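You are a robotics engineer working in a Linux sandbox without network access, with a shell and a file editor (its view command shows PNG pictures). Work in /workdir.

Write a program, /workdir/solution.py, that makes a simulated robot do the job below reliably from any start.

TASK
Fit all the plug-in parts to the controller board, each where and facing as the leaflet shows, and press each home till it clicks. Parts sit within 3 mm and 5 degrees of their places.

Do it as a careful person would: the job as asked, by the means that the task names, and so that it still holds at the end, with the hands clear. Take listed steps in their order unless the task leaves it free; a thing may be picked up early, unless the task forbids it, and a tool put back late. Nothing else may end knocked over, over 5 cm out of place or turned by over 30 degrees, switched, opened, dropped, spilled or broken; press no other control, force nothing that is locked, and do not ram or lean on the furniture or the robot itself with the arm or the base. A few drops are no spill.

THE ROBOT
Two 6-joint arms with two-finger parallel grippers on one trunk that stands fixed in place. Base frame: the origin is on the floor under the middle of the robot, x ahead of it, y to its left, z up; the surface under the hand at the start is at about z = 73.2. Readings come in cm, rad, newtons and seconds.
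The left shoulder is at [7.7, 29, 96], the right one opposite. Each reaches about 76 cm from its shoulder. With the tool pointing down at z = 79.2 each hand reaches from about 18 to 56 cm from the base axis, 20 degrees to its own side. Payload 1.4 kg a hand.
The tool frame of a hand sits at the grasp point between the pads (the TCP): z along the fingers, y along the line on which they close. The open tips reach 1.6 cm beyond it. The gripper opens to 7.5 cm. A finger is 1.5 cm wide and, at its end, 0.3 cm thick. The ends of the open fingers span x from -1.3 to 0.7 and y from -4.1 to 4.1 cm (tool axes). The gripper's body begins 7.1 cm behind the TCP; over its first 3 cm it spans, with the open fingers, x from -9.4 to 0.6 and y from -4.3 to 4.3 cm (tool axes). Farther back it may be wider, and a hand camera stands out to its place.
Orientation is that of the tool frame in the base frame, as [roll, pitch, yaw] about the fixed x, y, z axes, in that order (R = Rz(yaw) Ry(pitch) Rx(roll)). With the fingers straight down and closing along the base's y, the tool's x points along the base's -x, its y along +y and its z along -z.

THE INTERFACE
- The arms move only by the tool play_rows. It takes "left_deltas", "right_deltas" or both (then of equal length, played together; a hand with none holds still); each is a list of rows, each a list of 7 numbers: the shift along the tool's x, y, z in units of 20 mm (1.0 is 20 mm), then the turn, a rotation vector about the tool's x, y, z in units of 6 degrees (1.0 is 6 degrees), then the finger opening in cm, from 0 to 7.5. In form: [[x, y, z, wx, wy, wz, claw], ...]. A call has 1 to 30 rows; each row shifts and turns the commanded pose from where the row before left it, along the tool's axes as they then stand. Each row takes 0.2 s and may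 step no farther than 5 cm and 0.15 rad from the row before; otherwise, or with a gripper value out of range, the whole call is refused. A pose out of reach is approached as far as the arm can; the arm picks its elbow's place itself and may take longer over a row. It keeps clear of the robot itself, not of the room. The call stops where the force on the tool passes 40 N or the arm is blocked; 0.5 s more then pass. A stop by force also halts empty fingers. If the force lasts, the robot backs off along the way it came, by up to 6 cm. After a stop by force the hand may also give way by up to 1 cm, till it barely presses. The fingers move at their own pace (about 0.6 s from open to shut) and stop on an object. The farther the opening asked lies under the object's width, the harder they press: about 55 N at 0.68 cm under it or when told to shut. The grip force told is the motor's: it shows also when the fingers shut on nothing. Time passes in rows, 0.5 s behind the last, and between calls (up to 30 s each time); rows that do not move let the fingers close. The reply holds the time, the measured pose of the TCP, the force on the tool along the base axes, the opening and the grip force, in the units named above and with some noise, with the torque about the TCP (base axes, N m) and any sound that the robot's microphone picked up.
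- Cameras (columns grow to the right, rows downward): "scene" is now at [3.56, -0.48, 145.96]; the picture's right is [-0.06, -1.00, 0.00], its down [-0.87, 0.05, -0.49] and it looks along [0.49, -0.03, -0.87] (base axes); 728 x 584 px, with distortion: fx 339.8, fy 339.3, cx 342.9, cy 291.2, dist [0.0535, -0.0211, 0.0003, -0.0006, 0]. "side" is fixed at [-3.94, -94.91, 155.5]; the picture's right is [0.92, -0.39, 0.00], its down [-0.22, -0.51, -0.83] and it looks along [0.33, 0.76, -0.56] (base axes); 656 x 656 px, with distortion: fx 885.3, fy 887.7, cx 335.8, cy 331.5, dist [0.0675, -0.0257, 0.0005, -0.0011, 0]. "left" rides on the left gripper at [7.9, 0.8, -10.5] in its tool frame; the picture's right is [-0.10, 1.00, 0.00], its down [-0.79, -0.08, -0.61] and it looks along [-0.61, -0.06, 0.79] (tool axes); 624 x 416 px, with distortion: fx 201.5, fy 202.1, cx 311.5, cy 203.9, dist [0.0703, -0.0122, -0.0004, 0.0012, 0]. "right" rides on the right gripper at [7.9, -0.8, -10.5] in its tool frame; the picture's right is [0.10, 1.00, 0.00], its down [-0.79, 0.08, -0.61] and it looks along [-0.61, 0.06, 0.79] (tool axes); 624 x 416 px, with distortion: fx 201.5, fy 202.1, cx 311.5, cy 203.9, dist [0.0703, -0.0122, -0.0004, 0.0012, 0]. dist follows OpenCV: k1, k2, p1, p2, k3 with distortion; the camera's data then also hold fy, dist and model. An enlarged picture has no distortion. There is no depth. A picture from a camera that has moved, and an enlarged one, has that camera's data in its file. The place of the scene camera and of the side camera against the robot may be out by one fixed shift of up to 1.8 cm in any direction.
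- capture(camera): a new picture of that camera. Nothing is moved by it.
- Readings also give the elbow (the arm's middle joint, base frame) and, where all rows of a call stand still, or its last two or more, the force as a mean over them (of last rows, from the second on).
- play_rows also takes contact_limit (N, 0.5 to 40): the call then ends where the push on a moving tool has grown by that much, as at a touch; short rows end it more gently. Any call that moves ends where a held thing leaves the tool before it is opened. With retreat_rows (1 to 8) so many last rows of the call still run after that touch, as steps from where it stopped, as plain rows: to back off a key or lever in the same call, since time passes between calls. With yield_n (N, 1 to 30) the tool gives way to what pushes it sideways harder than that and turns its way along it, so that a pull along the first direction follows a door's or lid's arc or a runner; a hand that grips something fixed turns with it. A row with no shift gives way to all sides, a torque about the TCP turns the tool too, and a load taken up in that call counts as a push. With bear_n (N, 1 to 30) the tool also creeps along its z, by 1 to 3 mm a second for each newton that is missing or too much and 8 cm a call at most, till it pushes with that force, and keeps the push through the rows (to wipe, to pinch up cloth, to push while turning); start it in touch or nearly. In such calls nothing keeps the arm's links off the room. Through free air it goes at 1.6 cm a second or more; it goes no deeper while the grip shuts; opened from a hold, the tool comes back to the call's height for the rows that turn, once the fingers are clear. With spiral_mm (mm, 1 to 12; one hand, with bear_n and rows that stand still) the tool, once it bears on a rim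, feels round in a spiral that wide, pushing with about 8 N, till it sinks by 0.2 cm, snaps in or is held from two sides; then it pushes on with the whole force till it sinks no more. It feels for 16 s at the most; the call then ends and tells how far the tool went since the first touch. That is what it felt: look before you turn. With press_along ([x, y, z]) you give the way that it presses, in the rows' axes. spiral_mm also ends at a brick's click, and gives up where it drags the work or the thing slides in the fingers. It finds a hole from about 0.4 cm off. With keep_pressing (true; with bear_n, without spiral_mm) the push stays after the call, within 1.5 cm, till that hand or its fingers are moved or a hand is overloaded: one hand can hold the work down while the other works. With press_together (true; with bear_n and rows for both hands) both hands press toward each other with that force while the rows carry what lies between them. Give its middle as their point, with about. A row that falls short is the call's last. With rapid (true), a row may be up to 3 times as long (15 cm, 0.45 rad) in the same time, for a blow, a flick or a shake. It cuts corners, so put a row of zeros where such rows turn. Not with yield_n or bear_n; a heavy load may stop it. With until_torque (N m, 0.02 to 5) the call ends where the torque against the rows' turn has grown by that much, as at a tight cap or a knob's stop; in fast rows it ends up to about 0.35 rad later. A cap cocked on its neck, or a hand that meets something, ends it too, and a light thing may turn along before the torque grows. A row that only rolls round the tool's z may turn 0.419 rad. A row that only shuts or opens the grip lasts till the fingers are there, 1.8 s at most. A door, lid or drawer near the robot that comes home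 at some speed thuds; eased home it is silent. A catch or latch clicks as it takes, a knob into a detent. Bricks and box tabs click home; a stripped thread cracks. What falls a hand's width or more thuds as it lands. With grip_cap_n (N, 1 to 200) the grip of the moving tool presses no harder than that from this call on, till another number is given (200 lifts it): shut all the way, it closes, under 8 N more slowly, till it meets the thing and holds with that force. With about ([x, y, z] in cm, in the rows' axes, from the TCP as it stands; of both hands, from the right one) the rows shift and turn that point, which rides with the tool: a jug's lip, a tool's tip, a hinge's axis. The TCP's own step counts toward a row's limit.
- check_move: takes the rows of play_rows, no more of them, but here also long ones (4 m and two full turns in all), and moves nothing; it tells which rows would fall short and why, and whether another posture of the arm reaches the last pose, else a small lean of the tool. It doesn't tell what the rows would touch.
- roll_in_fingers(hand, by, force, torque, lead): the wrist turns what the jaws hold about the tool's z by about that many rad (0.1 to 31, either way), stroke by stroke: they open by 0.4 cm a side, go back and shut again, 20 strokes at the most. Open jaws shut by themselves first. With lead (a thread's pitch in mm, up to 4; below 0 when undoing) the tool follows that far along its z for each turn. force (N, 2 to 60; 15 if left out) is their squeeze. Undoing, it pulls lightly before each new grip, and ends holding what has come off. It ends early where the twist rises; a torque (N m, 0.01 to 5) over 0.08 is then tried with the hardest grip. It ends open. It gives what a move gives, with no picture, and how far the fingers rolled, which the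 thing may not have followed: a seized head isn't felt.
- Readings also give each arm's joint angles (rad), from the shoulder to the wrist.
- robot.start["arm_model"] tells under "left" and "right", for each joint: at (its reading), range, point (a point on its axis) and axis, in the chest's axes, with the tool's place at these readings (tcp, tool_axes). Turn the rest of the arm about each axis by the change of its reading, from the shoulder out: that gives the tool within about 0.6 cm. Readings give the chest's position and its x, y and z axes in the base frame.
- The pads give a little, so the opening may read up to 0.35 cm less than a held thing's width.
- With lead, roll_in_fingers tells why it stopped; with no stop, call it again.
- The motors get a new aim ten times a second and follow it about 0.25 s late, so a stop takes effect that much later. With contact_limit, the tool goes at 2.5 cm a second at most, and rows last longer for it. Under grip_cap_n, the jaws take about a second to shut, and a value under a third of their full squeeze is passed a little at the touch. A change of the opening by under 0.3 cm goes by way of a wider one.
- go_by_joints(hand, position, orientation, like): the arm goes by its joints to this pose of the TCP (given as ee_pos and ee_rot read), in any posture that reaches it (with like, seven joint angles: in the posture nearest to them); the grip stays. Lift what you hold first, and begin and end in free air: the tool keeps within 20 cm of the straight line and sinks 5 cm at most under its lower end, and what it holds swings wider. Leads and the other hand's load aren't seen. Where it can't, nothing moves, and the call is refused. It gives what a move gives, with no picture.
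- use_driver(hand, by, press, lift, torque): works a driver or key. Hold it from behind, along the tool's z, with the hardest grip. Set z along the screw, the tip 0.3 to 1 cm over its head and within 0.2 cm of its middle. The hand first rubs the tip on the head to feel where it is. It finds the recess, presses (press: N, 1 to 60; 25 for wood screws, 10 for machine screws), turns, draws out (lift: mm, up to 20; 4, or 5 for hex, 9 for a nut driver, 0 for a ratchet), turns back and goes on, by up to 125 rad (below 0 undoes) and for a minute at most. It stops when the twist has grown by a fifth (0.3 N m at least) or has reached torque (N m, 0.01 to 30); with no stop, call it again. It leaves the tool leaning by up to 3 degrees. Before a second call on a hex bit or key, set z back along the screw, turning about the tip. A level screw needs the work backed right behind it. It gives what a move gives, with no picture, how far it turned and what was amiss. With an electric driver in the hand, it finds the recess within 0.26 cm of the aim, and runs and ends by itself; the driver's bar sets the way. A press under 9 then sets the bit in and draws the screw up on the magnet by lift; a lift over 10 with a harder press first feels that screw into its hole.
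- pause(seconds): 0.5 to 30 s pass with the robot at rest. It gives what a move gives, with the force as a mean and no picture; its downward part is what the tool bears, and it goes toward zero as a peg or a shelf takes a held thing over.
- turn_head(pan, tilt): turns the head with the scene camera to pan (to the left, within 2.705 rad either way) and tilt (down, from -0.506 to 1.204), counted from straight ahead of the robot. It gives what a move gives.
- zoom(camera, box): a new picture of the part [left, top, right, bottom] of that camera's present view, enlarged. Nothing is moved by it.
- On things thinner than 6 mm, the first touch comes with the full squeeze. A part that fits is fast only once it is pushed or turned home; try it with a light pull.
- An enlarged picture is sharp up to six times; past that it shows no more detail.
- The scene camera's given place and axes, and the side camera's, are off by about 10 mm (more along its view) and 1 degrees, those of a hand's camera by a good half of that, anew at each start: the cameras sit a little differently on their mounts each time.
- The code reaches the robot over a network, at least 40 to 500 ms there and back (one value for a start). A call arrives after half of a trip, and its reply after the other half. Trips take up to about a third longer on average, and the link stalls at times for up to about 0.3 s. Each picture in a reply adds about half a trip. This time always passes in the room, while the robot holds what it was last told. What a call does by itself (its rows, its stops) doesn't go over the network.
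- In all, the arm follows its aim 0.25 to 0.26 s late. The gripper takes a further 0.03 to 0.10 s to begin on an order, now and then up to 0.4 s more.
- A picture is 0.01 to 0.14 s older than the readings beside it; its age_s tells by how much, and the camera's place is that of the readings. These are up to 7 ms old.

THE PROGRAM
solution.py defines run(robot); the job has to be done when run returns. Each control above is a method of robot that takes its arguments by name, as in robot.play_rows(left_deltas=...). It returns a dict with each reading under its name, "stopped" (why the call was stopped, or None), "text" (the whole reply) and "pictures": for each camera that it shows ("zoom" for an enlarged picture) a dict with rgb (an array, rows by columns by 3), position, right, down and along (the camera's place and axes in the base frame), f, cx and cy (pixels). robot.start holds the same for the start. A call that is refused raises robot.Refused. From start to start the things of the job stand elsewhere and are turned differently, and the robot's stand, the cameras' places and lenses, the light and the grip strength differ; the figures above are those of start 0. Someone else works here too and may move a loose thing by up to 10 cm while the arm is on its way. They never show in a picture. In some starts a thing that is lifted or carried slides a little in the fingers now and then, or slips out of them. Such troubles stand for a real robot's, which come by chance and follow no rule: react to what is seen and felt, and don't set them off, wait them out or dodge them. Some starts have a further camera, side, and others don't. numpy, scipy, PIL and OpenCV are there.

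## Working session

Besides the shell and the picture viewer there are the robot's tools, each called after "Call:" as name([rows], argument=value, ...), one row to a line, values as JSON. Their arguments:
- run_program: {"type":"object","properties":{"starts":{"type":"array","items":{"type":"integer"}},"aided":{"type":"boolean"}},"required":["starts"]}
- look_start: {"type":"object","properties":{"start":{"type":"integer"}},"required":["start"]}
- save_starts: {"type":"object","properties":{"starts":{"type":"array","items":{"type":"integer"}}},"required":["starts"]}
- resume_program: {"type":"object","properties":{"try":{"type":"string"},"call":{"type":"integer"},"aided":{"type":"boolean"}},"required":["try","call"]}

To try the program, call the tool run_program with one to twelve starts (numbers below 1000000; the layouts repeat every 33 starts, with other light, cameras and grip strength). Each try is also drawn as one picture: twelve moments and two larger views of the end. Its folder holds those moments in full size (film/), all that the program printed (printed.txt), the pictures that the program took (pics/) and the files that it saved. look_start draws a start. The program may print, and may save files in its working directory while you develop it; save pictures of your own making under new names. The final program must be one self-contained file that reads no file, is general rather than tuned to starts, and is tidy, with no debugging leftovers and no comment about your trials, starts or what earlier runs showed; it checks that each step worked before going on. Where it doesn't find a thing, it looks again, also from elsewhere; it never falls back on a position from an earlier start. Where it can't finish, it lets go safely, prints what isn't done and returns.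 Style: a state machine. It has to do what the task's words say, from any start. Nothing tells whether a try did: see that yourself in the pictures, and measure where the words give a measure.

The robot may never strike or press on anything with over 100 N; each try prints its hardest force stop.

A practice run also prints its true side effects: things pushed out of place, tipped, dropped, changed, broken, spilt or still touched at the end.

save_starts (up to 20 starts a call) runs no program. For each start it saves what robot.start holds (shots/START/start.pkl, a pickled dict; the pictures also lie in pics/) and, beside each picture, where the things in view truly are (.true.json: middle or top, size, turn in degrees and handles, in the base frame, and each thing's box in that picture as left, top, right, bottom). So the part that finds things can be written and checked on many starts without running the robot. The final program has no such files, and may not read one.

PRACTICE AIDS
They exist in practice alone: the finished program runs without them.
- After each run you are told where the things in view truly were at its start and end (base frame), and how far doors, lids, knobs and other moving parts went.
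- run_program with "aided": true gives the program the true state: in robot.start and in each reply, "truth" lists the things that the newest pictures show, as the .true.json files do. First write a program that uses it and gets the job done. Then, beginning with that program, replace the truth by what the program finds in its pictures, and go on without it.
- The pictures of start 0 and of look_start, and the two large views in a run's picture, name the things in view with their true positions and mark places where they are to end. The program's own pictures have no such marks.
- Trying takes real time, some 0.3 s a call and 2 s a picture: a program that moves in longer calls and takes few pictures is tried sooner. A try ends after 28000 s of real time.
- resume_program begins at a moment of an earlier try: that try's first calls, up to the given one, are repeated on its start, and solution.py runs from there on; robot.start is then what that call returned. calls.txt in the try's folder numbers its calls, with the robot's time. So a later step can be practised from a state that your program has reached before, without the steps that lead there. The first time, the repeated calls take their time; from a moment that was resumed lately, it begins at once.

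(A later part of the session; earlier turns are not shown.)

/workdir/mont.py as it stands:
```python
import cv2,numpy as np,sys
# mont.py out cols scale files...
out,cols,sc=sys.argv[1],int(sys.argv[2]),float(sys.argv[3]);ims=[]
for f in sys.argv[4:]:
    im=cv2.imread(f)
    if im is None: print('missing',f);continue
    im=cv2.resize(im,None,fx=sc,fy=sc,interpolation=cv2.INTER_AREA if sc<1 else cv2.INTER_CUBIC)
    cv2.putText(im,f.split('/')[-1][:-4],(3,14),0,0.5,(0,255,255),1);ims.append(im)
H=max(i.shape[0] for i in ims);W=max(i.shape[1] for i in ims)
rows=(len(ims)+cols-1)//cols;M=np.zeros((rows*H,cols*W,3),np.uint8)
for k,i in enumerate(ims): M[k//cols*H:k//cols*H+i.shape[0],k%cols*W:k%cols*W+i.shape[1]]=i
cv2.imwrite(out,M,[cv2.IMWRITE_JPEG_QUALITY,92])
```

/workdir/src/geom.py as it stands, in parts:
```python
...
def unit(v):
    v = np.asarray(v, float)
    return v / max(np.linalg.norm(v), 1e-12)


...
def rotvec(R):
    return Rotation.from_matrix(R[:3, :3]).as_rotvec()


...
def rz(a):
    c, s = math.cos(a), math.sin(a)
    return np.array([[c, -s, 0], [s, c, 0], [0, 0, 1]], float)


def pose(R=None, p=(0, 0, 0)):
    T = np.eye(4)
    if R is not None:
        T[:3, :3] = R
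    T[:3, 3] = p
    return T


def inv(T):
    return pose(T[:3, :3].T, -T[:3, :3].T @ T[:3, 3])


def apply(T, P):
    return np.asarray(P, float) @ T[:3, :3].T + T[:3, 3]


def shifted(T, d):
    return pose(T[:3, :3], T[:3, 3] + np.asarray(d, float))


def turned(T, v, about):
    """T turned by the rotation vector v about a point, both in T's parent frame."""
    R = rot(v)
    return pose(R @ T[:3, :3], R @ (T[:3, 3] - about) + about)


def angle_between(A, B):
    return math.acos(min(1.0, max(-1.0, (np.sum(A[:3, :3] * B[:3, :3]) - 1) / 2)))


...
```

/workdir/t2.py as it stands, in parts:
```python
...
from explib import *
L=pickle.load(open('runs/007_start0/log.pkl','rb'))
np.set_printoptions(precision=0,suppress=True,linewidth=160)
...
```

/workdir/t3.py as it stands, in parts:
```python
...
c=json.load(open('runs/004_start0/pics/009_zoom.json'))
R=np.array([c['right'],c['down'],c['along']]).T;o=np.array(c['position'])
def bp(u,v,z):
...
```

View /workdir/tmp/m.jpg

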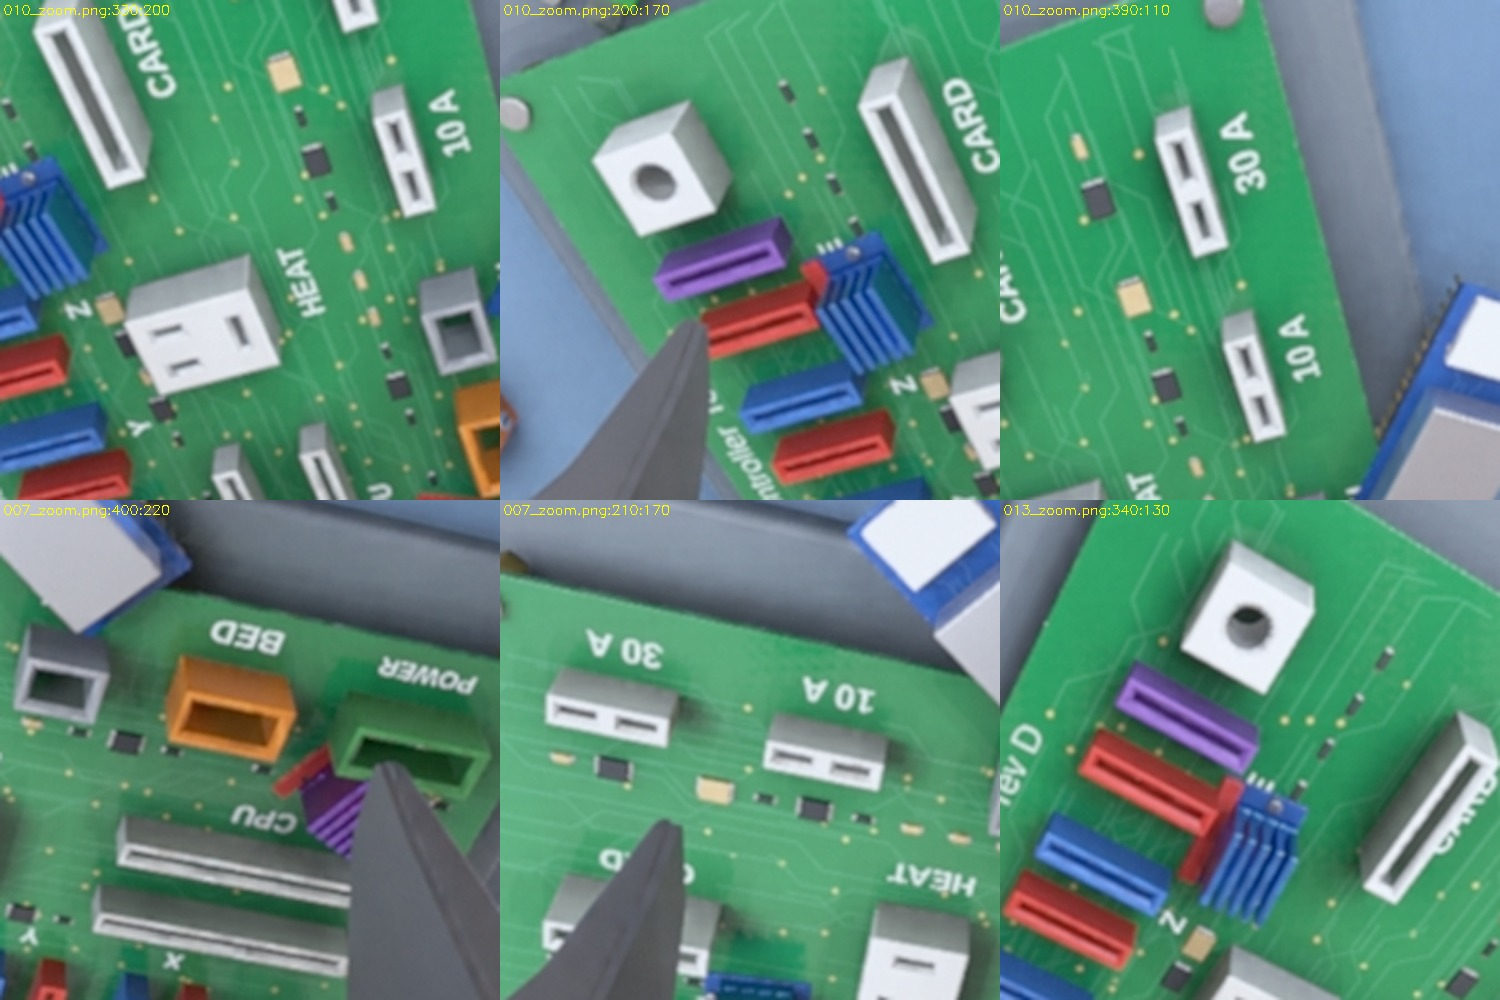

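```bash
cd /workdir; python3 - <<'E'
import cv2,numpy as np,pickle
ims=[]
for s in range(33):
    st=pickle.load(open(f'shots/{s}/start.pkl','rb'))
    o=[]
    for k in ('scene','left','right'):
        im=st['pictures'][k]['rgb'];hsv=cv2.cvtColor(im,cv2.COLOR_RGB2HSV)
        m=(hsv[...,0]>95)&(hsv[...,0]<120)&(hsv[...,1]>60)&(hsv[...,2]>60)
        o.append(np.median(im[m],0).astype(int).tolist())
    if s%2==0:print(s,o)
    if s>=15: ims.append(cv2.resize(st['pictures']['right']['rgb'][:300,100:520,::-1],(266,190),interpolation=cv2.INTER_AREA))
cv2.imwrite('tmp/m.jpg',np.vstack([np.hstack(ims[i*6:i*6+6]) for i in range(3)]))
E
cd runs/006_start13/pics; python3 /workdir/mont.py /workdir/tmp/m2.jpg 4 0.5 *zoom.png 004_scene.png
```

```text
0 [[81, 106, 140], [88, 112, 144], [85, 114, 155]]
2 [[72, 95, 124], [60, 79, 106], [70, 90, 119]]
4 [[87, 121, 156], [98, 134, 169], [103, 141, 182]]
6 [[79, 96, 115], [69, 93, 117], [78, 96, 116]]
8 [[67, 93, 123], [79, 107, 139], [79, 108, 143]]
10 [[83, 109, 137], [90, 119, 153], [77, 104, 134]]
12 [[78, 103, 135], [82, 107, 141], [73, 101, 136]]
14 [[90, 120, 152], [67, 84, 105], [66, 88, 108]]
16 [[82, 110, 139], [88, 124, 160], [79, 122, 165]]
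18 [[74, 95, 121], [65, 85, 107], [76, 102, 132]]
20 [[76, 110, 143], [75, 105, 142], [63, 83, 107]]
22 [[62, 85, 117], [77, 96, 125], [81, 105, 137]]
24 [[81, 112, 146], [80, 107, 137], [83, 113, 144]]
26 [[83, 110, 144], [74, 96, 124], [88, 110, 136]]
28 [[105, 139, 168], [99, 130, 157], [102, 131, 157]]
30 [[86, 108, 133], [80, 105, 136], [91, 111, 136]]
32 [[69, 92, 126], [76, 104, 141], [76, 100, 140]]
```

View /workdir/tmp/m.jpg

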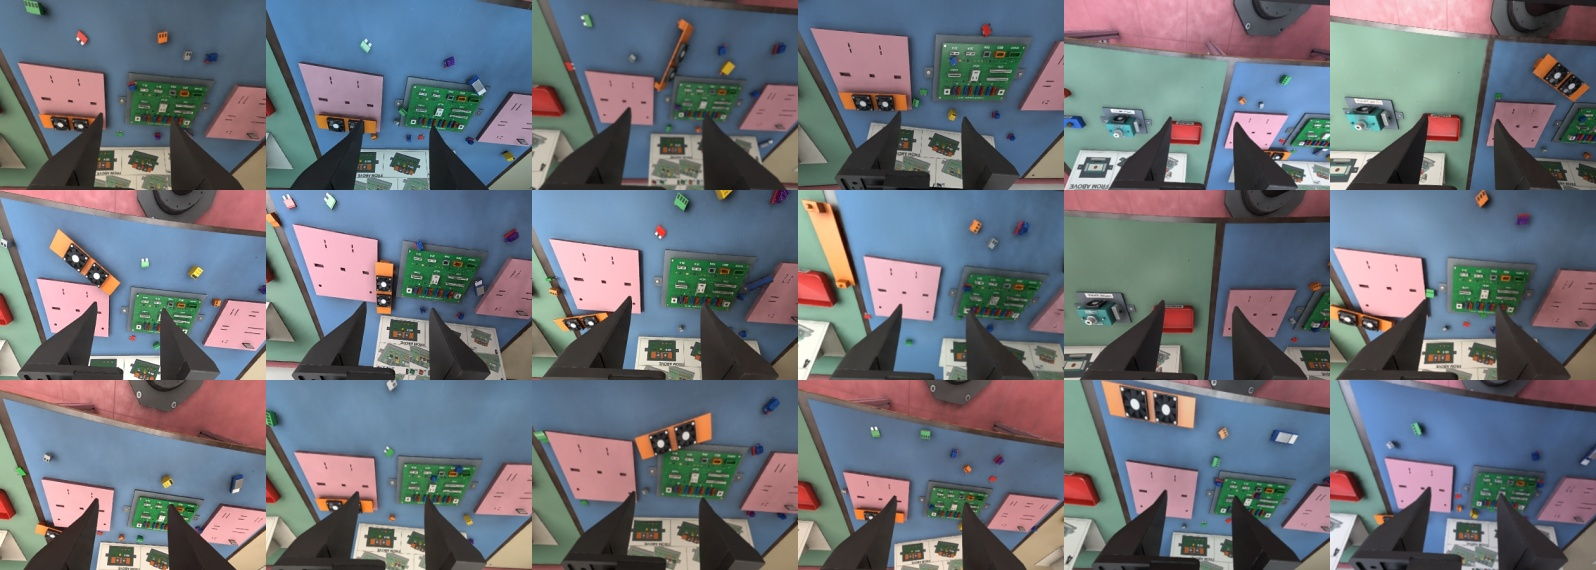

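View /workdir/tmp/m2.jpg

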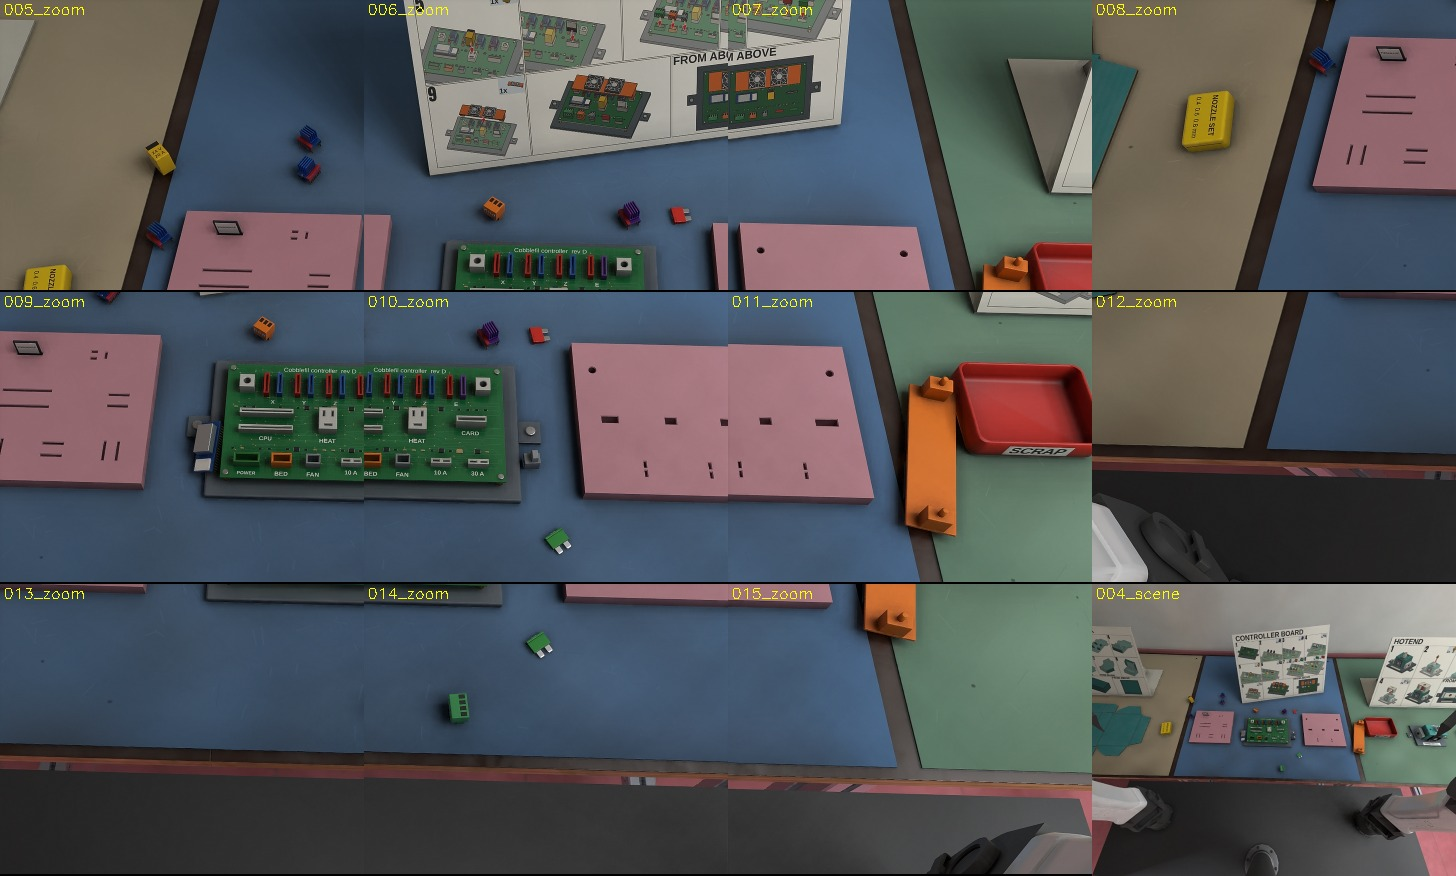

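```bash
cd /workdir; cat > src/vision.py <<'E'
from geom import *

# ---------------------------------------------------------------- box models and their fit to pictures

# Material: colour (RGB) of a face in ordinary light, darkest and brightest share of it that is to be expected.
MATERIALS = {
    "blue": ((30, 72, 165), 0.35, 1.5), "purple": ((92, 40, 150), 0.35, 1.6),
    "red": ((185, 42, 38), 0.35, 1.45), "yellow": ((205, 165, 40), 0.35, 1.4),
    "orange": ((215, 115, 35), 0.35, 1.35), "green": ((50, 145, 70), 0.3, 1.7),
    "grey": ((122, 126, 138), 0.4, 1.6), "white": ((200, 200, 203), 0.38, 1.4),
    "black": ((36, 36, 40), 0.2, 2.2), "gold": ((105, 90, 48), 0.3, 2.0),
    "silver": ((160, 160, 164), 0.4, 1.7), "pcb": ((40, 122, 68), 0.4, 1.6),
    "steel": ((84, 92, 106), 0.4, 1.6), "pink": ((210, 150, 175), 0.35, 1.3),
    "mat": ((80, 108, 142), 0.4, 1.7),
}
MATERIAL_INDEX = {name: i for i, name in enumerate(MATERIALS)}
COLOURS = np.array([m[0] for m in MATERIALS.values()], np.float32)
SHADES = np.array([m[1:] for m in MATERIALS.values()], np.float32)
CORNERS = np.array([(i, j, k) for i in (0, 1) for j in (0, 1) for k in (0, 1)], float)


def colour_misfit(rgb, material):
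    """How far colours are from what the material can look like in shade or with some sheen; 1 is doubtful."""
    c, shade = COLOURS[material], SHADES[material]
    level, c_level = rgb.mean(-1), c.mean(-1)
    tint, c_tint = rgb - level[..., None], c - c_level[..., None]
    plain = level / c_level
    by_tint = (tint * c_tint).sum(-1) / ((c_tint ** 2).sum(-1) + 1e-3)
    gain = np.clip(by_tint, 0.62 * plain, 1.2 * plain)
    off_tint = np.linalg.norm(tint - gain[..., None] * c_tint, axis=-1) / (0.13 * level + 5.0)
    off_level = np.log((plain + 0.02) / np.clip(plain + 0.02, shade[..., 0], shade[..., 1])) / 0.25
    return np.hypot(off_tint, off_level)


class Picture:
    """An undistorted picture with its camera's told pose T."""

    def __init__(self, rgb, f, cx, cy, T):
        self.rgb, self.f, self.c, self.T = rgb, f, np.array([cx, cy], float), T
        self.size = np.array(rgb.shape[1::-1])
        self.image = cv2.GaussianBlur(rgb.astype(np.float32), (0, 0), 0.7)
        self.blockers = []

    @classmethod
    def of(cls, p):
        axes = Rotation.from_matrix(np.column_stack([p["right"], p["down"], p["along"]])).as_matrix()
        return cls(np.ascontiguousarray(p["rgb"]), p["f"], p["cx"], p["cy"], pose(axes, p["position"]))

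    def project(self, P):
        return self.c + self.f * P[..., :2] / np.maximum(P[..., 2:], 0.5)

    def rays(self, uv):
        return np.concatenate([(uv - self.c) / self.f, np.ones(uv.shape[:-1] + (1,))], -1)

    def inside(self, uv, margin=0.0):
        return np.all((uv >= margin) & (uv <= self.size - 1 - margin), axis=-1)

    def sample(self, uv):
        flat = uv.reshape(len(uv), -1, 2).astype(np.float32)
        got = cv2.remap(self.image, flat, None, cv2.INTER_LINEAR, borderMode=cv2.BORDER_REPLICATE)
        return got.reshape(uv.shape[:-1] + (3,))

    def hidden(self, P):
        """Which points (camera frame) lie behind one of the blockers."""
        out = np.zeros(len(P), bool)
        for blocker, C in self.blockers:
            out |= blocker.depths(C, P / P[:, 2:]) < P[:, 2] - 0.06
        return out


class Model:
    """A rigid thing of boxes: (x0, x1, y0, y1, z0, z1, material[, weight of its edges])."""

    def __init__(self, boxes):
        spans = np.array([b[:6] for b in boxes], float).reshape(-1, 3, 2)
        self.lo, self.hi = spans.min(2), spans.max(2)
        self.material = np.array([MATERIAL_INDEX[b[6]] for b in boxes])
        self.weight = np.array([b[7] if len(b) > 7 else 1.0 for b in boxes])
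        self.low, self.high = self.lo.min(0), self.hi.max(0)
        self.centre = (self.low + self.high) / 2
        self.radius = np.linalg.norm(self.high - self.low) / 2
        self.corners = (self.lo[:, None] + CORNERS * (self.hi - self.lo)[:, None]).reshape(-1, 3)
        self.outline = self.low + CORNERS * (self.high - self.low)
        self.sampled = {}

    def cast(self, C, rays):
        """Depth, box and face (0..5) that each camera ray meets first; C is the model's pose in the camera."""
        origin = inv(C)[:3, 3].astype(np.float32)
        d = (rays @ C[:3, :3]).astype(np.float32)
        step = 1 / np.where(np.abs(d) < 1e-7, np.float32(1e-7), d)
        lo, hi = self.lo.astype(np.float32) - origin, self.hi.astype(np.float32) - origin
        near, far, entries = None, None, []
        for k in range(3):
            a, b = step[:, k, None] * lo[:, k], step[:, k, None] * hi[:, k]
            entries.append(np.minimum(a, b))
            near = entries[k] if k == 0 else np.maximum(near, entries[k])
            far = np.maximum(a, b) if k == 0 else np.minimum(far, np.maximum(a, b))
        near = np.where((near < far) & (near > 0), near, np.inf)
        box = near.argmin(1)
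        rows = np.arange(len(d))
        depth = near[rows, box]
        axis = np.argmax([e[rows, box] for e in entries], axis=0)
        return depth, np.where(np.isfinite(depth), box, -1), 2 * axis + (d[rows, axis] < 0)

    def depths(self, C, rays):
        return self.cast(C, rays)[0]

    def edge_points(self, spacing):
        """Points along all box edges: box, place in the box (0..1 each way) and the edge's axis."""
        key = round(2 * math.log2(spacing))
        if key not in self.sampled:
            box, place, axis = [], [], []
            for i in np.flatnonzero(self.weight > 0):
                for a in range(3):
                    n = int((self.hi[i, a] - self.lo[i, a]) / 2 ** (key / 2) + 0.3)
                    if n:
                        p = np.repeat(CORNERS[CORNERS[:, a] == 0], n, axis=0)
                        p[:, a] = np.tile((np.arange(n) + 0.75) / (n + 0.5), 4)
                        box.append(np.full(4 * n, i))
                        place.append(p)
                        axis.append(np.full(4 * n, a))
            self.sampled[key] = tuple(np.concatenate(x) for x in (box, place, axis))
        return self.sampled[key]

    def points(self, box, place):
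        return self.lo[box] + place * (self.hi[box] - self.lo[box])


class Edges:
    """The points of a model's edges that a picture should show, with the materials on their two sides."""

    def __init__(self, model, picture, C, pixels=5.0):
        distance = max(apply(C, model.centre)[2], 5.0)
        box, place, axis = model.edge_points(pixels * distance / picture.f)
        P = model.points(box, place)
        eye = inv(C)[:3, 3]
        facing = np.where(place == 0, eye < P, np.where(place == 1, eye > P, False)).any(1)
        Q = apply(C, P)
        keep = facing & (Q[:, 2] > 3) & picture.inside(picture.project(Q), 4)
        keep[keep] = ~picture.hidden(Q[keep])
        box, place, axis, P, Q = box[keep], place[keep], axis[keep], P[keep], Q[keep]
        uv = picture.project(Q)
        normal = edge_normals(picture, C, Q, axis)
        (da, ba, fa), (db, bb, fb) = (model.cast(C, picture.rays(uv + s * normal * 0.0015 * picture.f / distance))
                                      for s in (-1, 1))
        ma, mb = np.where(ba >= 0, model.material[ba], -1), np.where(bb >= 0, model.material[bb], -1)
        seen = np.abs(np.minimum(da, db) - Q[:, 2]) < 0.025
        seen &= (ma != mb) | (fa != fb)
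        seen &= np.abs((C[:3, :3].T[axis] * Q).sum(1)) < 0.97 * np.linalg.norm(Q, axis=1)
        self.box, self.place, self.axis, self.P = box[seen], place[seen], axis[seen], P[seen]
        self.sides = np.column_stack([ma, mb])[seen]
        self.faces = np.column_stack([fa, fb])[seen]
        self.weight = model.weight[self.box] * np.where(ma == mb, 0.5, 1.0)[seen]

    def search(self, picture, C, reach):
        """Where each point's edge lies in the picture: pixels, normals and how clear the find is (0..1)."""
        Q = apply(C, self.P)
        uv, normal = picture.project(Q), edge_normals(picture, C, Q, self.axis)
        n = int(math.ceil(reach)) + 1
        steps = np.arange(-n - 2, n + 3, dtype=np.float32)
        line = uv[:, None] + steps[:, None] * normal[:, None]
        along = 1.2 * normal[:, None, ::-1] * (1, -1)
        rgb = (picture.sample(line) + picture.sample(line + along) + picture.sample(line - along)) / 3
        slope = np.linalg.norm(rgb[:, 3:-1] - rgb[:, 1:-3], axis=2)
        score = slope / (slope + 0.1 * rgb[:, 2:-2].mean(2) + 8.0)
        for side, colours in enumerate((rgb[:, :-4], rgb[:, 4:])):
            material = self.sides[:, side, None]
            fits = 1 / (1 + (colour_misfit(colours, np.maximum(material, 0)) / 1.5) ** 2)
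            score *= np.where(material >= 0, 0.1 + 0.9 * fits, 0.8)
        expected = COLOURS[self.sides[:, 1]] - COLOURS[self.sides[:, 0]]
        known = (self.sides >= 0).all(1) & (self.sides[:, 0] != self.sides[:, 1])
        against = np.einsum("ksc,kc->ks", rgb[:, 3:-1] - rgb[:, 1:-3], expected) < 0
        score = np.where(known[:, None] & against, 0.4 * score, score)[:, 1:-1]
        peak = (slope[:, 1:-1] >= slope[:, :-2]) & (slope[:, 1:-1] > slope[:, 2:])
        offsets = steps[3:-3]
        best = np.argmax(score * peak * np.exp(-0.7 * (offsets / reach) ** 2), axis=1)
        rows = np.arange(len(uv))
        a, b, c = (slope[rows, best + k] for k in range(3))
        shift = offsets[best] + np.clip(0.5 * (a - c) / np.minimum(a - 2 * b + c, -1e-6), -0.5, 0.5)
        return uv + shift[:, None] * normal, normal, (score * peak)[rows, best]


def edge_normals(picture, C, Q, axis):
    t = picture.project(Q + 0.01 * C[:3, :3].T[axis]) - picture.project(Q)
    t /= np.linalg.norm(t, axis=1, keepdims=True) + 1e-12
    return t[:, ::-1] * (1, -1)


def edge_system(picture, Q, found, normal, pivot):
    """Pixel misses along the normals, and their change with a turn about the pivot and a shift (camera axes)."""
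    miss = ((found - picture.project(Q)) * normal).sum(1)
    g = np.column_stack([normal, -(normal * Q[:, :2]).sum(1) / Q[:, 2]]) * (picture.f / Q[:, 2:])
    return miss, np.hstack([np.cross(Q - pivot, g), g])


class Fit:
    """A fitted pose T, its information matrix (turn about the model's centre, shift) and the share of edges met."""

    def __init__(self, T, information, support, count):
        self.T, self.information, self.support, self.count = T, information, support, count


def fit(model, views, T, reaches=(8, 5, 3, 2, 2), prior=None, pixels=5.0):
    """Fit the pose T of a model to views: (picture, its camera's pose). prior is (pose, information matrix)."""
    views = [(picture, inv(camera)) for picture, camera in views]
    H, support, count, edges, placed = np.zeros((6, 6)), 0.0, 0, None, None
    for reach in reaches:
        if placed is None or angle_between(placed, T) > 0.04 or np.linalg.norm(placed[:3, 3] - T[:3, 3]) > 0.25:
            edges, placed = [Edges(model, picture, V @ T, pixels) for picture, V in views], T
        used = [(picture, V, e, e.search(picture, V @ T, reach)) for (picture, V), e in zip(views, edges) if len(e.P)]
        count = sum(len(e.P) for e in edges)
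        if count < 8:
            return Fit(T, np.zeros((6, 6)), 0.0, count)
        for scale in (reach * 0.6, reach * 0.35, reach * 0.25):
            centre = apply(T, model.centre)
            H, b, met, total = np.zeros((6, 6)), np.zeros(6), 0.0, 0.0
            for picture, V, e, (found, normal, clear) in used:
                miss, J = edge_system(picture, apply(V @ T, e.P), found, normal, apply(V, centre))
                J = np.hstack([J[:, :3] @ V[:3, :3], J[:, 3:] @ V[:3, :3]])
                w = e.weight * clear / (1 + (miss / max(scale, 0.6)) ** 2) ** 2
                H += J.T @ (J * w[:, None]) * 0.5
                b += J.T @ (miss * w) * 0.5
                met += np.sum(e.weight * np.minimum(clear / 0.3, 1) / (1 + (miss / 1.2) ** 4))
                total += e.weight.sum()
            support = met / total
            A = H + np.diag([3.0, 3.0, 3.0, 1.0, 1.0, 1.0])
            if prior is not None:
                A = A + prior[1]
                b = b + prior[1] @ pose_error(prior[0], T, model.centre)
            step = np.linalg.solve(A, b)
            T = shifted(turned(T, step[:3], centre), step[3:])
    return Fit(T, H, support, count)


def pose_error(goal, T, point):
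    """The turn about a point of T's own and the shift of that point that take T to the goal."""
    return np.concatenate([rotvec(goal[:3, :3] @ T[:3, :3].T), apply(goal, point) - apply(T, point)])


def information(turn, shift):
    return np.diag(1 / np.concatenate([np.broadcast_to(turn, 3), np.broadcast_to(shift, 3)]) ** 2)


def best_shift(model, picture, C, radius, pixels=5.0):
    """C turned about the camera so that the model's edges meet the picture's best, within radius pixels."""
    e = Edges(model, picture, C, pixels)
    if len(e.P) < 8:
        return C
    Q = apply(C, e.P)
    uv, normal = picture.project(Q), edge_normals(picture, C, Q, e.axis)
    shrink = 2 if radius > 12 else 1
    lo = np.maximum(uv.min(0) - radius - 6, 0).astype(int)
    hi = np.minimum(uv.max(0) + radius + 7, picture.size).astype(int)
    image = cv2.GaussianBlur(picture.image[lo[1]:hi[1], lo[0]:hi[0]], (0, 0), 0.5 * shrink)[::shrink, ::shrink]
    gx, gy = (cv2.Sobel(image, cv2.CV_32F, 1 - k, k) / 4 for k in (0, 1))
    floor = 0.12 * image.mean(2) + 10
    r = int(radius / shrink)
    pad = r + 3
    maps = []
    for k in range(8):
        g = np.linalg.norm(gx * math.cos(k * math.pi / 8) + gy * math.sin(k * math.pi / 8), axis=2)
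        full = np.sqrt((gx ** 2 + gy ** 2).sum(2)) + 1e-3
        maps.append(np.pad(cv2.blur(g / (g + floor) * (g / full) ** 3, (2, 2)), pad))
    likely = {m: np.pad(0.15 + 0.85 / (1 + (colour_misfit(image, m) / 1.5) ** 2), pad)
              for m in np.unique(e.sides[e.sides >= 0])}
    total = np.zeros((2 * r + 1, 2 * r + 1), np.float32)
    direction = np.round(np.arctan2(normal[:, 1], normal[:, 0]) / (math.pi / 8)).astype(int) % 8

    def window(a, p):
        x, y = np.round((p - lo) / shrink).astype(int) + 3
        return a[y:y + 2 * r + 1, x:x + 2 * r + 1]

    for i in np.linspace(0, len(uv) - 1, min(len(uv), 700)).astype(int):
        s = e.weight[i] * window(maps[direction[i]], uv[i])
        for side, sign in enumerate((-1, 1)):
            if e.sides[i, side] >= 0:
                s = s * window(likely[e.sides[i, side]], uv[i] + 2.5 * sign * normal[i])
        total += s
    y, x = np.unravel_index(np.argmax(total), total.shape)
    middle = uv.mean(0)
    a, b = (unit(picture.rays(p)) for p in (middle, middle + shrink * np.array([x - r, y - r])))
    return turned(C, np.cross(a, b), np.zeros(3))
E
cat > src/devlib.py <<'E'
from vision import *
import json,glob,pickle,os
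np.set_printoptions(precision=3,suppress=True,linewidth=170)
def load(f):
    p=json.load(open(f[:-4]+'.json'));p['rgb']=cv2.imread(f)[...,::-1]
    if 'dist' in p and p.get('dist'):
        K=np.array([[p['f'],0,p['cx']],[0,p['fy'],p['cy']],[0,0,1]]);K2=K.copy();K2[1,1]=p['f']
        p['rgb']=cv2.undistort(np.ascontiguousarray(p['rgb']),K,np.array(p['dist']),None,K2)
    q=Picture.of(p);q.name=f;return q
def logpics(run):
    L=[e for e in pickle.load(open(run+'/log.pkl','rb')) if e['reply']['pictures']]
    F=sorted(f for f in glob.glob(run+'/pics/*.png') if not os.path.basename(f).startswith('000'))
    assert len(L)==len(F),(len(L),len(F))
    return list(zip(L,F))
def overlay(items,pic,scale=2,crop=True,pad=15,size=None):
    pts=[]
    for m,C in items:
        e=Edges(m,pic,C,2.5);pts.append(pic.project(apply(C,e.P)))
    uv=np.vstack(pts)
    if crop and len(uv):
        lo=np.maximum(uv.min(0)-pad,0).astype(int);hi=np.minimum(uv.max(0)+pad,pic.size).astype(int)
    else: lo=np.zeros(2,int);hi=pic.size
    if size: scale=size/max(hi-lo)
    im=cv2.resize(pic.rgb[lo[1]:hi[1],lo[0]:hi[0],::-1],None,fx=scale,fy=scale,interpolation=cv2.INTER_CUBIC)
    im=(255*(im/255.)**0.8).astype(np.uint8)
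    for k,p in enumerate(pts):
        for q in ((p-lo+.5)*scale-.5): cv2.circle(im,(int(q[0]*16),int(q[1]*16)),10,[(0,255,255),(255,0,255),(255,255,0),(0,0,255)][k%4],-1,cv2.LINE_AA,4)
    return im
def montage(ims,cols,out='/workdir/tmp/m.jpg',labels=None):
    H=max(i.shape[0] for i in ims);W=max(i.shape[1] for i in ims)
    rows=(len(ims)+cols-1)//cols;M=np.zeros((rows*H,cols*W,3),np.uint8)
    for k,i in enumerate(ims):
        M[k//cols*H:k//cols*H+i.shape[0],k%cols*W:k%cols*W+i.shape[1]]=i
        if labels: cv2.putText(M,str(labels[k]),(k%cols*W+3,k//cols*H+13),0,0.45,(255,255,255),1,cv2.LINE_AA)
    cv2.imwrite(out,M,[cv2.IMWRITE_JPEG_QUALITY,90])
def param_fit(make,th,sig,pics,Cs,reaches=(4,3,2,2,2,2),pixels=3.):
    """joint fit of model parameters and poses"""
    names=[k for k in th if sig.get(k,sig['*'])>0];th=dict(th);th0=dict(th);Cs=list(Cs);n=len(names)
    for reach in reaches:
        m=make(th);ms=[make({**th,k:th[k]+1e-3}) for k in names]
        data=[]
        for p,C in zip(pics,Cs):
            e=Edges(m,p,C,pixels);data.append((e,e.search(p,C,reach),np.array([(mm.points(e.box,e.place)-e.P)/1e-3 for mm in ms])))
        d=np.zeros(n)
        for it in range(3):
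            N=n+6*len(pics);H=np.zeros((N,N));b=np.zeros(N);rs=[]
            for i,(p,(e,(found,normal,clear),dP)) in enumerate(zip(pics,data)):
                C=Cs[i];miss,J=edge_system(p,apply(C,e.P+np.tensordot(d,dP,1)),found,normal,apply(C,m.centre))
                Jt=np.einsum('kc,nkc->kn',J[:,3:]@C[:3,:3],dP);JJ=np.hstack([Jt,J]);w=e.weight*clear/(1+(miss/max(.7,reach*.35))**2)**2
                ix=np.r_[np.arange(n),n+6*i+np.arange(6)];H[np.ix_(ix,ix)]+=JJ.T@(JJ*w[:,None]);b[ix]+=JJ.T@(miss*w);rs.append(np.sqrt(np.sum(w*miss**2)/w.sum()))
            for j,k in enumerate(names):
                s=sig.get(k,sig['*']);H[j,j]+=1/s**2;b[j]+=(th0[k]-th[k]-d[j])/s**2
            H[np.arange(n,N),np.arange(n,N)]+=1
            x=np.linalg.solve(H,b);d+=x[:n]
            for i in range(len(pics)): Cs[i]=shifted(turned(Cs[i],x[n+6*i:n+6*i+3],apply(Cs[i],m.centre)),x[n+6*i+3:n+6*i+6])
        for j,k in enumerate(names): th[k]+=d[j]
    sd=np.sqrt(np.diag(np.linalg.inv(H)))[:n]
    print(' '.join('%s=%.3f(%d)'%(k,th[k],1000*s) for k,s in zip(names,sd)));print('rms',np.array(rs).round(2))
    return th,Cs
E
cat > mb.py <<'E'
import sys;sys.path.insert(0,'/workdir/src')
from devlib import *
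def box(x,y,w,d,z0,z1,m,wt=1.): return (x-w/2,x+w/2,y-d/2,y+d/2,z0,z1,m,wt)
def socket(x,y,w,d,h,iw,idp,m,wt=1.):
    return [(x-w/2,x+w/2,y-d/2,y-idp/2,0,h,m,wt),(x-w/2,x+w/2,y+idp/2,y+d/2,0,h,m,wt),(x-w/2,x-iw/2,y-idp/2,y+idp/2,0,h,m,wt),(x+iw/2,x+w/2,y-idp/2,y+idp/2,0,h,m,wt)]
def make(t):
    g=type('g',(),t)
    B=[box(0,0,g.W,g.D,-.16,0,'pcb'),box(0,g.py,g.PW,g.PD,-g.pz-.4,-g.pz,'steel',.3)]
    for s in(-1,1): B.append(box(s*g.postx,g.dy,g.postw,g.postw,0,g.posth,'white'))
    for i in range(4):
        x=(i-1.5)*g.dp
        for s,m in((-1,'red'),(1,'blue' if i<3 else 'purple')): B+=socket(x+s*g.dr,g.dy,g.dw,g.dl,g.dh,g.diw,g.dil,m)
    for s in(-1,1): B+=socket(g.cx,g.cy+s*g.cr,g.cl,g.cw,g.ch,g.cil,g.ciw,'white')
    B.append(box(g.hx,g.hy,g.hw,g.hd,0,g.hh,'white'))
    for s in(-1,1): B.append(box(g.hx+s*g.hsx,g.hy+g.hsy,g.hsw,g.hsl,0,g.hh+.003,'grey',.3))
    B.append(box(g.hx,g.hy-g.hsy2,g.hsl2,g.hsw,0,g.hh+.003,'grey',.3))
    B+=socket(g.kx,g.ky,g.kl,g.kw,g.kh,g.kil,g.kiw,'white')
    for x,w,m in((g.x4,g.w4,'green'),(g.x3,g.w3,'orange'),(g.x2,g.w2,'grey')): B+=socket(x,g.ty,w,g.td,g.th,w-2*g.twall,g.td-2*g.twall,m)
    for x in(g.f1,g.f2):
        B+=socket(x,g.fy,g.fl,g.fw,g.fh,g.fil,g.fiw,'white');B.append(box(x,g.fy,g.fmid,g.fiw,0,g.fh,'white'))
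    return Model(B)
th=dict(W=18,D=12.4,py=-.4,PW=20.8,PD=14.8,pz=.7,postx=7,dy=3.7,postw=1.4,posth=1,dp=3,dr=.635,dw=.52,dl=2.2,dh=.85,diw=.2,dil=1.9,cx=-4.95,cy=-.43,cr=.89,cl=5.1,cw=.55,ch=.85,cil=4.8,ciw=.2,
 hx=.85,hy=-.2,hw=1.68,hd=2.34,hh=.9,hsx=.37,hsy=.55,hsw=.2,hsl=.62,hsy2=.62,hsl2=.62,kx=5.83,ky=-.2,kl=2.8,kw=.7,kh=1,kil=2.5,kiw=.35,x4=-6.5,w4=2.35,x3=-3.3,w3=1.85,x2=-.45,w2=1.35,ty=-4.47,td=.95,th=.9,twall=.14,f1=3.05,f2=6.45,fy=-4.5,fl=1.88,fw=.56,fh=.8,fil=1.55,fiw=.2,fmid=.3)
if __name__=='__main__':
    B=pose(rz(-np.pi/2),[48.28,-.4,74.3]);m=make(th)
    F=[f for e,f in logpics('runs/007_start0') if e['tag']=='board']+['runs/004_start0/pics/009_zoom.png']
    pics=[load(f) for f in F];Cs=[]
    import time
    for p in pics:
        t0=time.time();C=inv(p.T)@B
        C=best_shift(m,p,C,70);r=fit(m,[(p,np.eye(4))],C,(16,12,8,5,3,2,2));Cs.append(r.T);print(p.name[-12:],round(r.support,2),r.count,(p.T@r.T)[:3,3],np.degrees(rotvec(p.T@r.T@inv(B))),'%.1f'%(time.time()-t0))
    th,Cs=param_fit(make,th,{'*':.1,'W':0},pics,Cs)
    pickle.dump((th,F,Cs),open('tmp/board.pkl','wb'));m=make(th)
    montage([overlay([(m,Cs[i])],pics[i],1.2,False) for i in (1,4,8,11)],2)
E
python3 mb.py
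```

```text
007_zoom.png 0.43 1784 [48.267 -2.035 74.404] [ 2.761  2.717 -4.183] 0.3
010_zoom.png 0.43 1793 [47.936 -0.75  73.949] [ 3.995  1.266 -3.241] 0.3
013_zoom.png 0.48 1768 [46.941 -0.962 74.637] [ 1.552  3.006 -4.237] 0.2
017_zoom.png 0.2 1833 [47.258 -2.578 74.659] [-2.825  2.091 -2.878] 0.3
020_zoom.png 0.47 1643 [48.066 -1.711 74.698] [ 2.333  2.434 -4.576] 0.2
023_zoom.png 0.59 1702 [47.705 -1.979 74.443] [ 1.4    2.551 -5.074] 0.2
026_zoom.png 0.47 1818 [47.737  0.059 75.575] [ 3.016  4.212 -3.783] 0.2
077_zoom.png 0.54 1844 [47.765 -1.889 74.705] [-1.548  0.107 -1.287] 0.2
080_zoom.png 0.51 1746 [47.031 -1.978 74.772] [-0.533  0.426 -3.38 ] 0.2
083_zoom.png 0.58 1847 [47.695 -2.081 74.79 ] [-1.808  0.167 -1.486] 0.2
087_zoom.png 0.44 1644 [47.721 -2.989 75.288] [-1.733 -0.175 -2.6  ] 0.2
090_zoom.png 0.54 1925 [46.433 -3.118 75.267] [-1.893 -0.141 -4.07 ] 0.2
093_zoom.png 0.54 1715 [48.125 -0.986 74.849] [ 0.564 -0.436  0.037] 0.2
009_zoom.png 0.68 2580 [48.336 -0.396 74.29 ] [ 0.177 -0.122  0.128] 0.2
D=12.284(10) py=-0.320(8) PW=20.837(13) PD=14.751(14) pz=0.776(12) postx=7.006(3) dy=3.638(4) postw=1.411(4) posth=1.154(6) dp=3.003(1) dr=0.637(1) dw=0.542(3) dl=2.261(6) dh=0.785(4) diw=0.185(4) dil=1.884(19) cx=-5.002(5) cy=-0.351(4) cr=0.887(1) cl=5.074(10) cw=0.545(3) ch=0.805(4) cil=4.777(28) ciw=0.168(6) hx=0.802(4) hy=-0.249(6) hw=1.716(7) hd=2.297(8) hh=1.069(6) hsx=0.409(11) hsy=0.498(28) hsw=0.205(18) hsl=0.600(51) hsy2=0.730(18) hsl2=0.637(76) kx=5.816(5) ky=-0.316(7) kl=2.801(10) kw=0.674(11) kh=1.288(10) kil=2.511(34) kiw=0.243(12) x4=-6.591(6) w4=2.372(10) x3=-3.399(6) w3=1.860(9) x2=-0.492(6) w2=1.343(9) ty=-4.547(5) td=1.022(5) th=1.080(6) twall=0.177(4) f1=3.015(7) f2=6.422(6) fy=-4.534(6) fl=1.856(8) fw=0.519(5) fh=0.876(7) fil=1.589(27)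 fiw=0.209(12) fmid=0.267(26)
rms [0.34 0.34 0.3  0.51 0.36 0.34 0.32 0.27 0.28 0.29 0.34 0.28 0.31 0.27]
```

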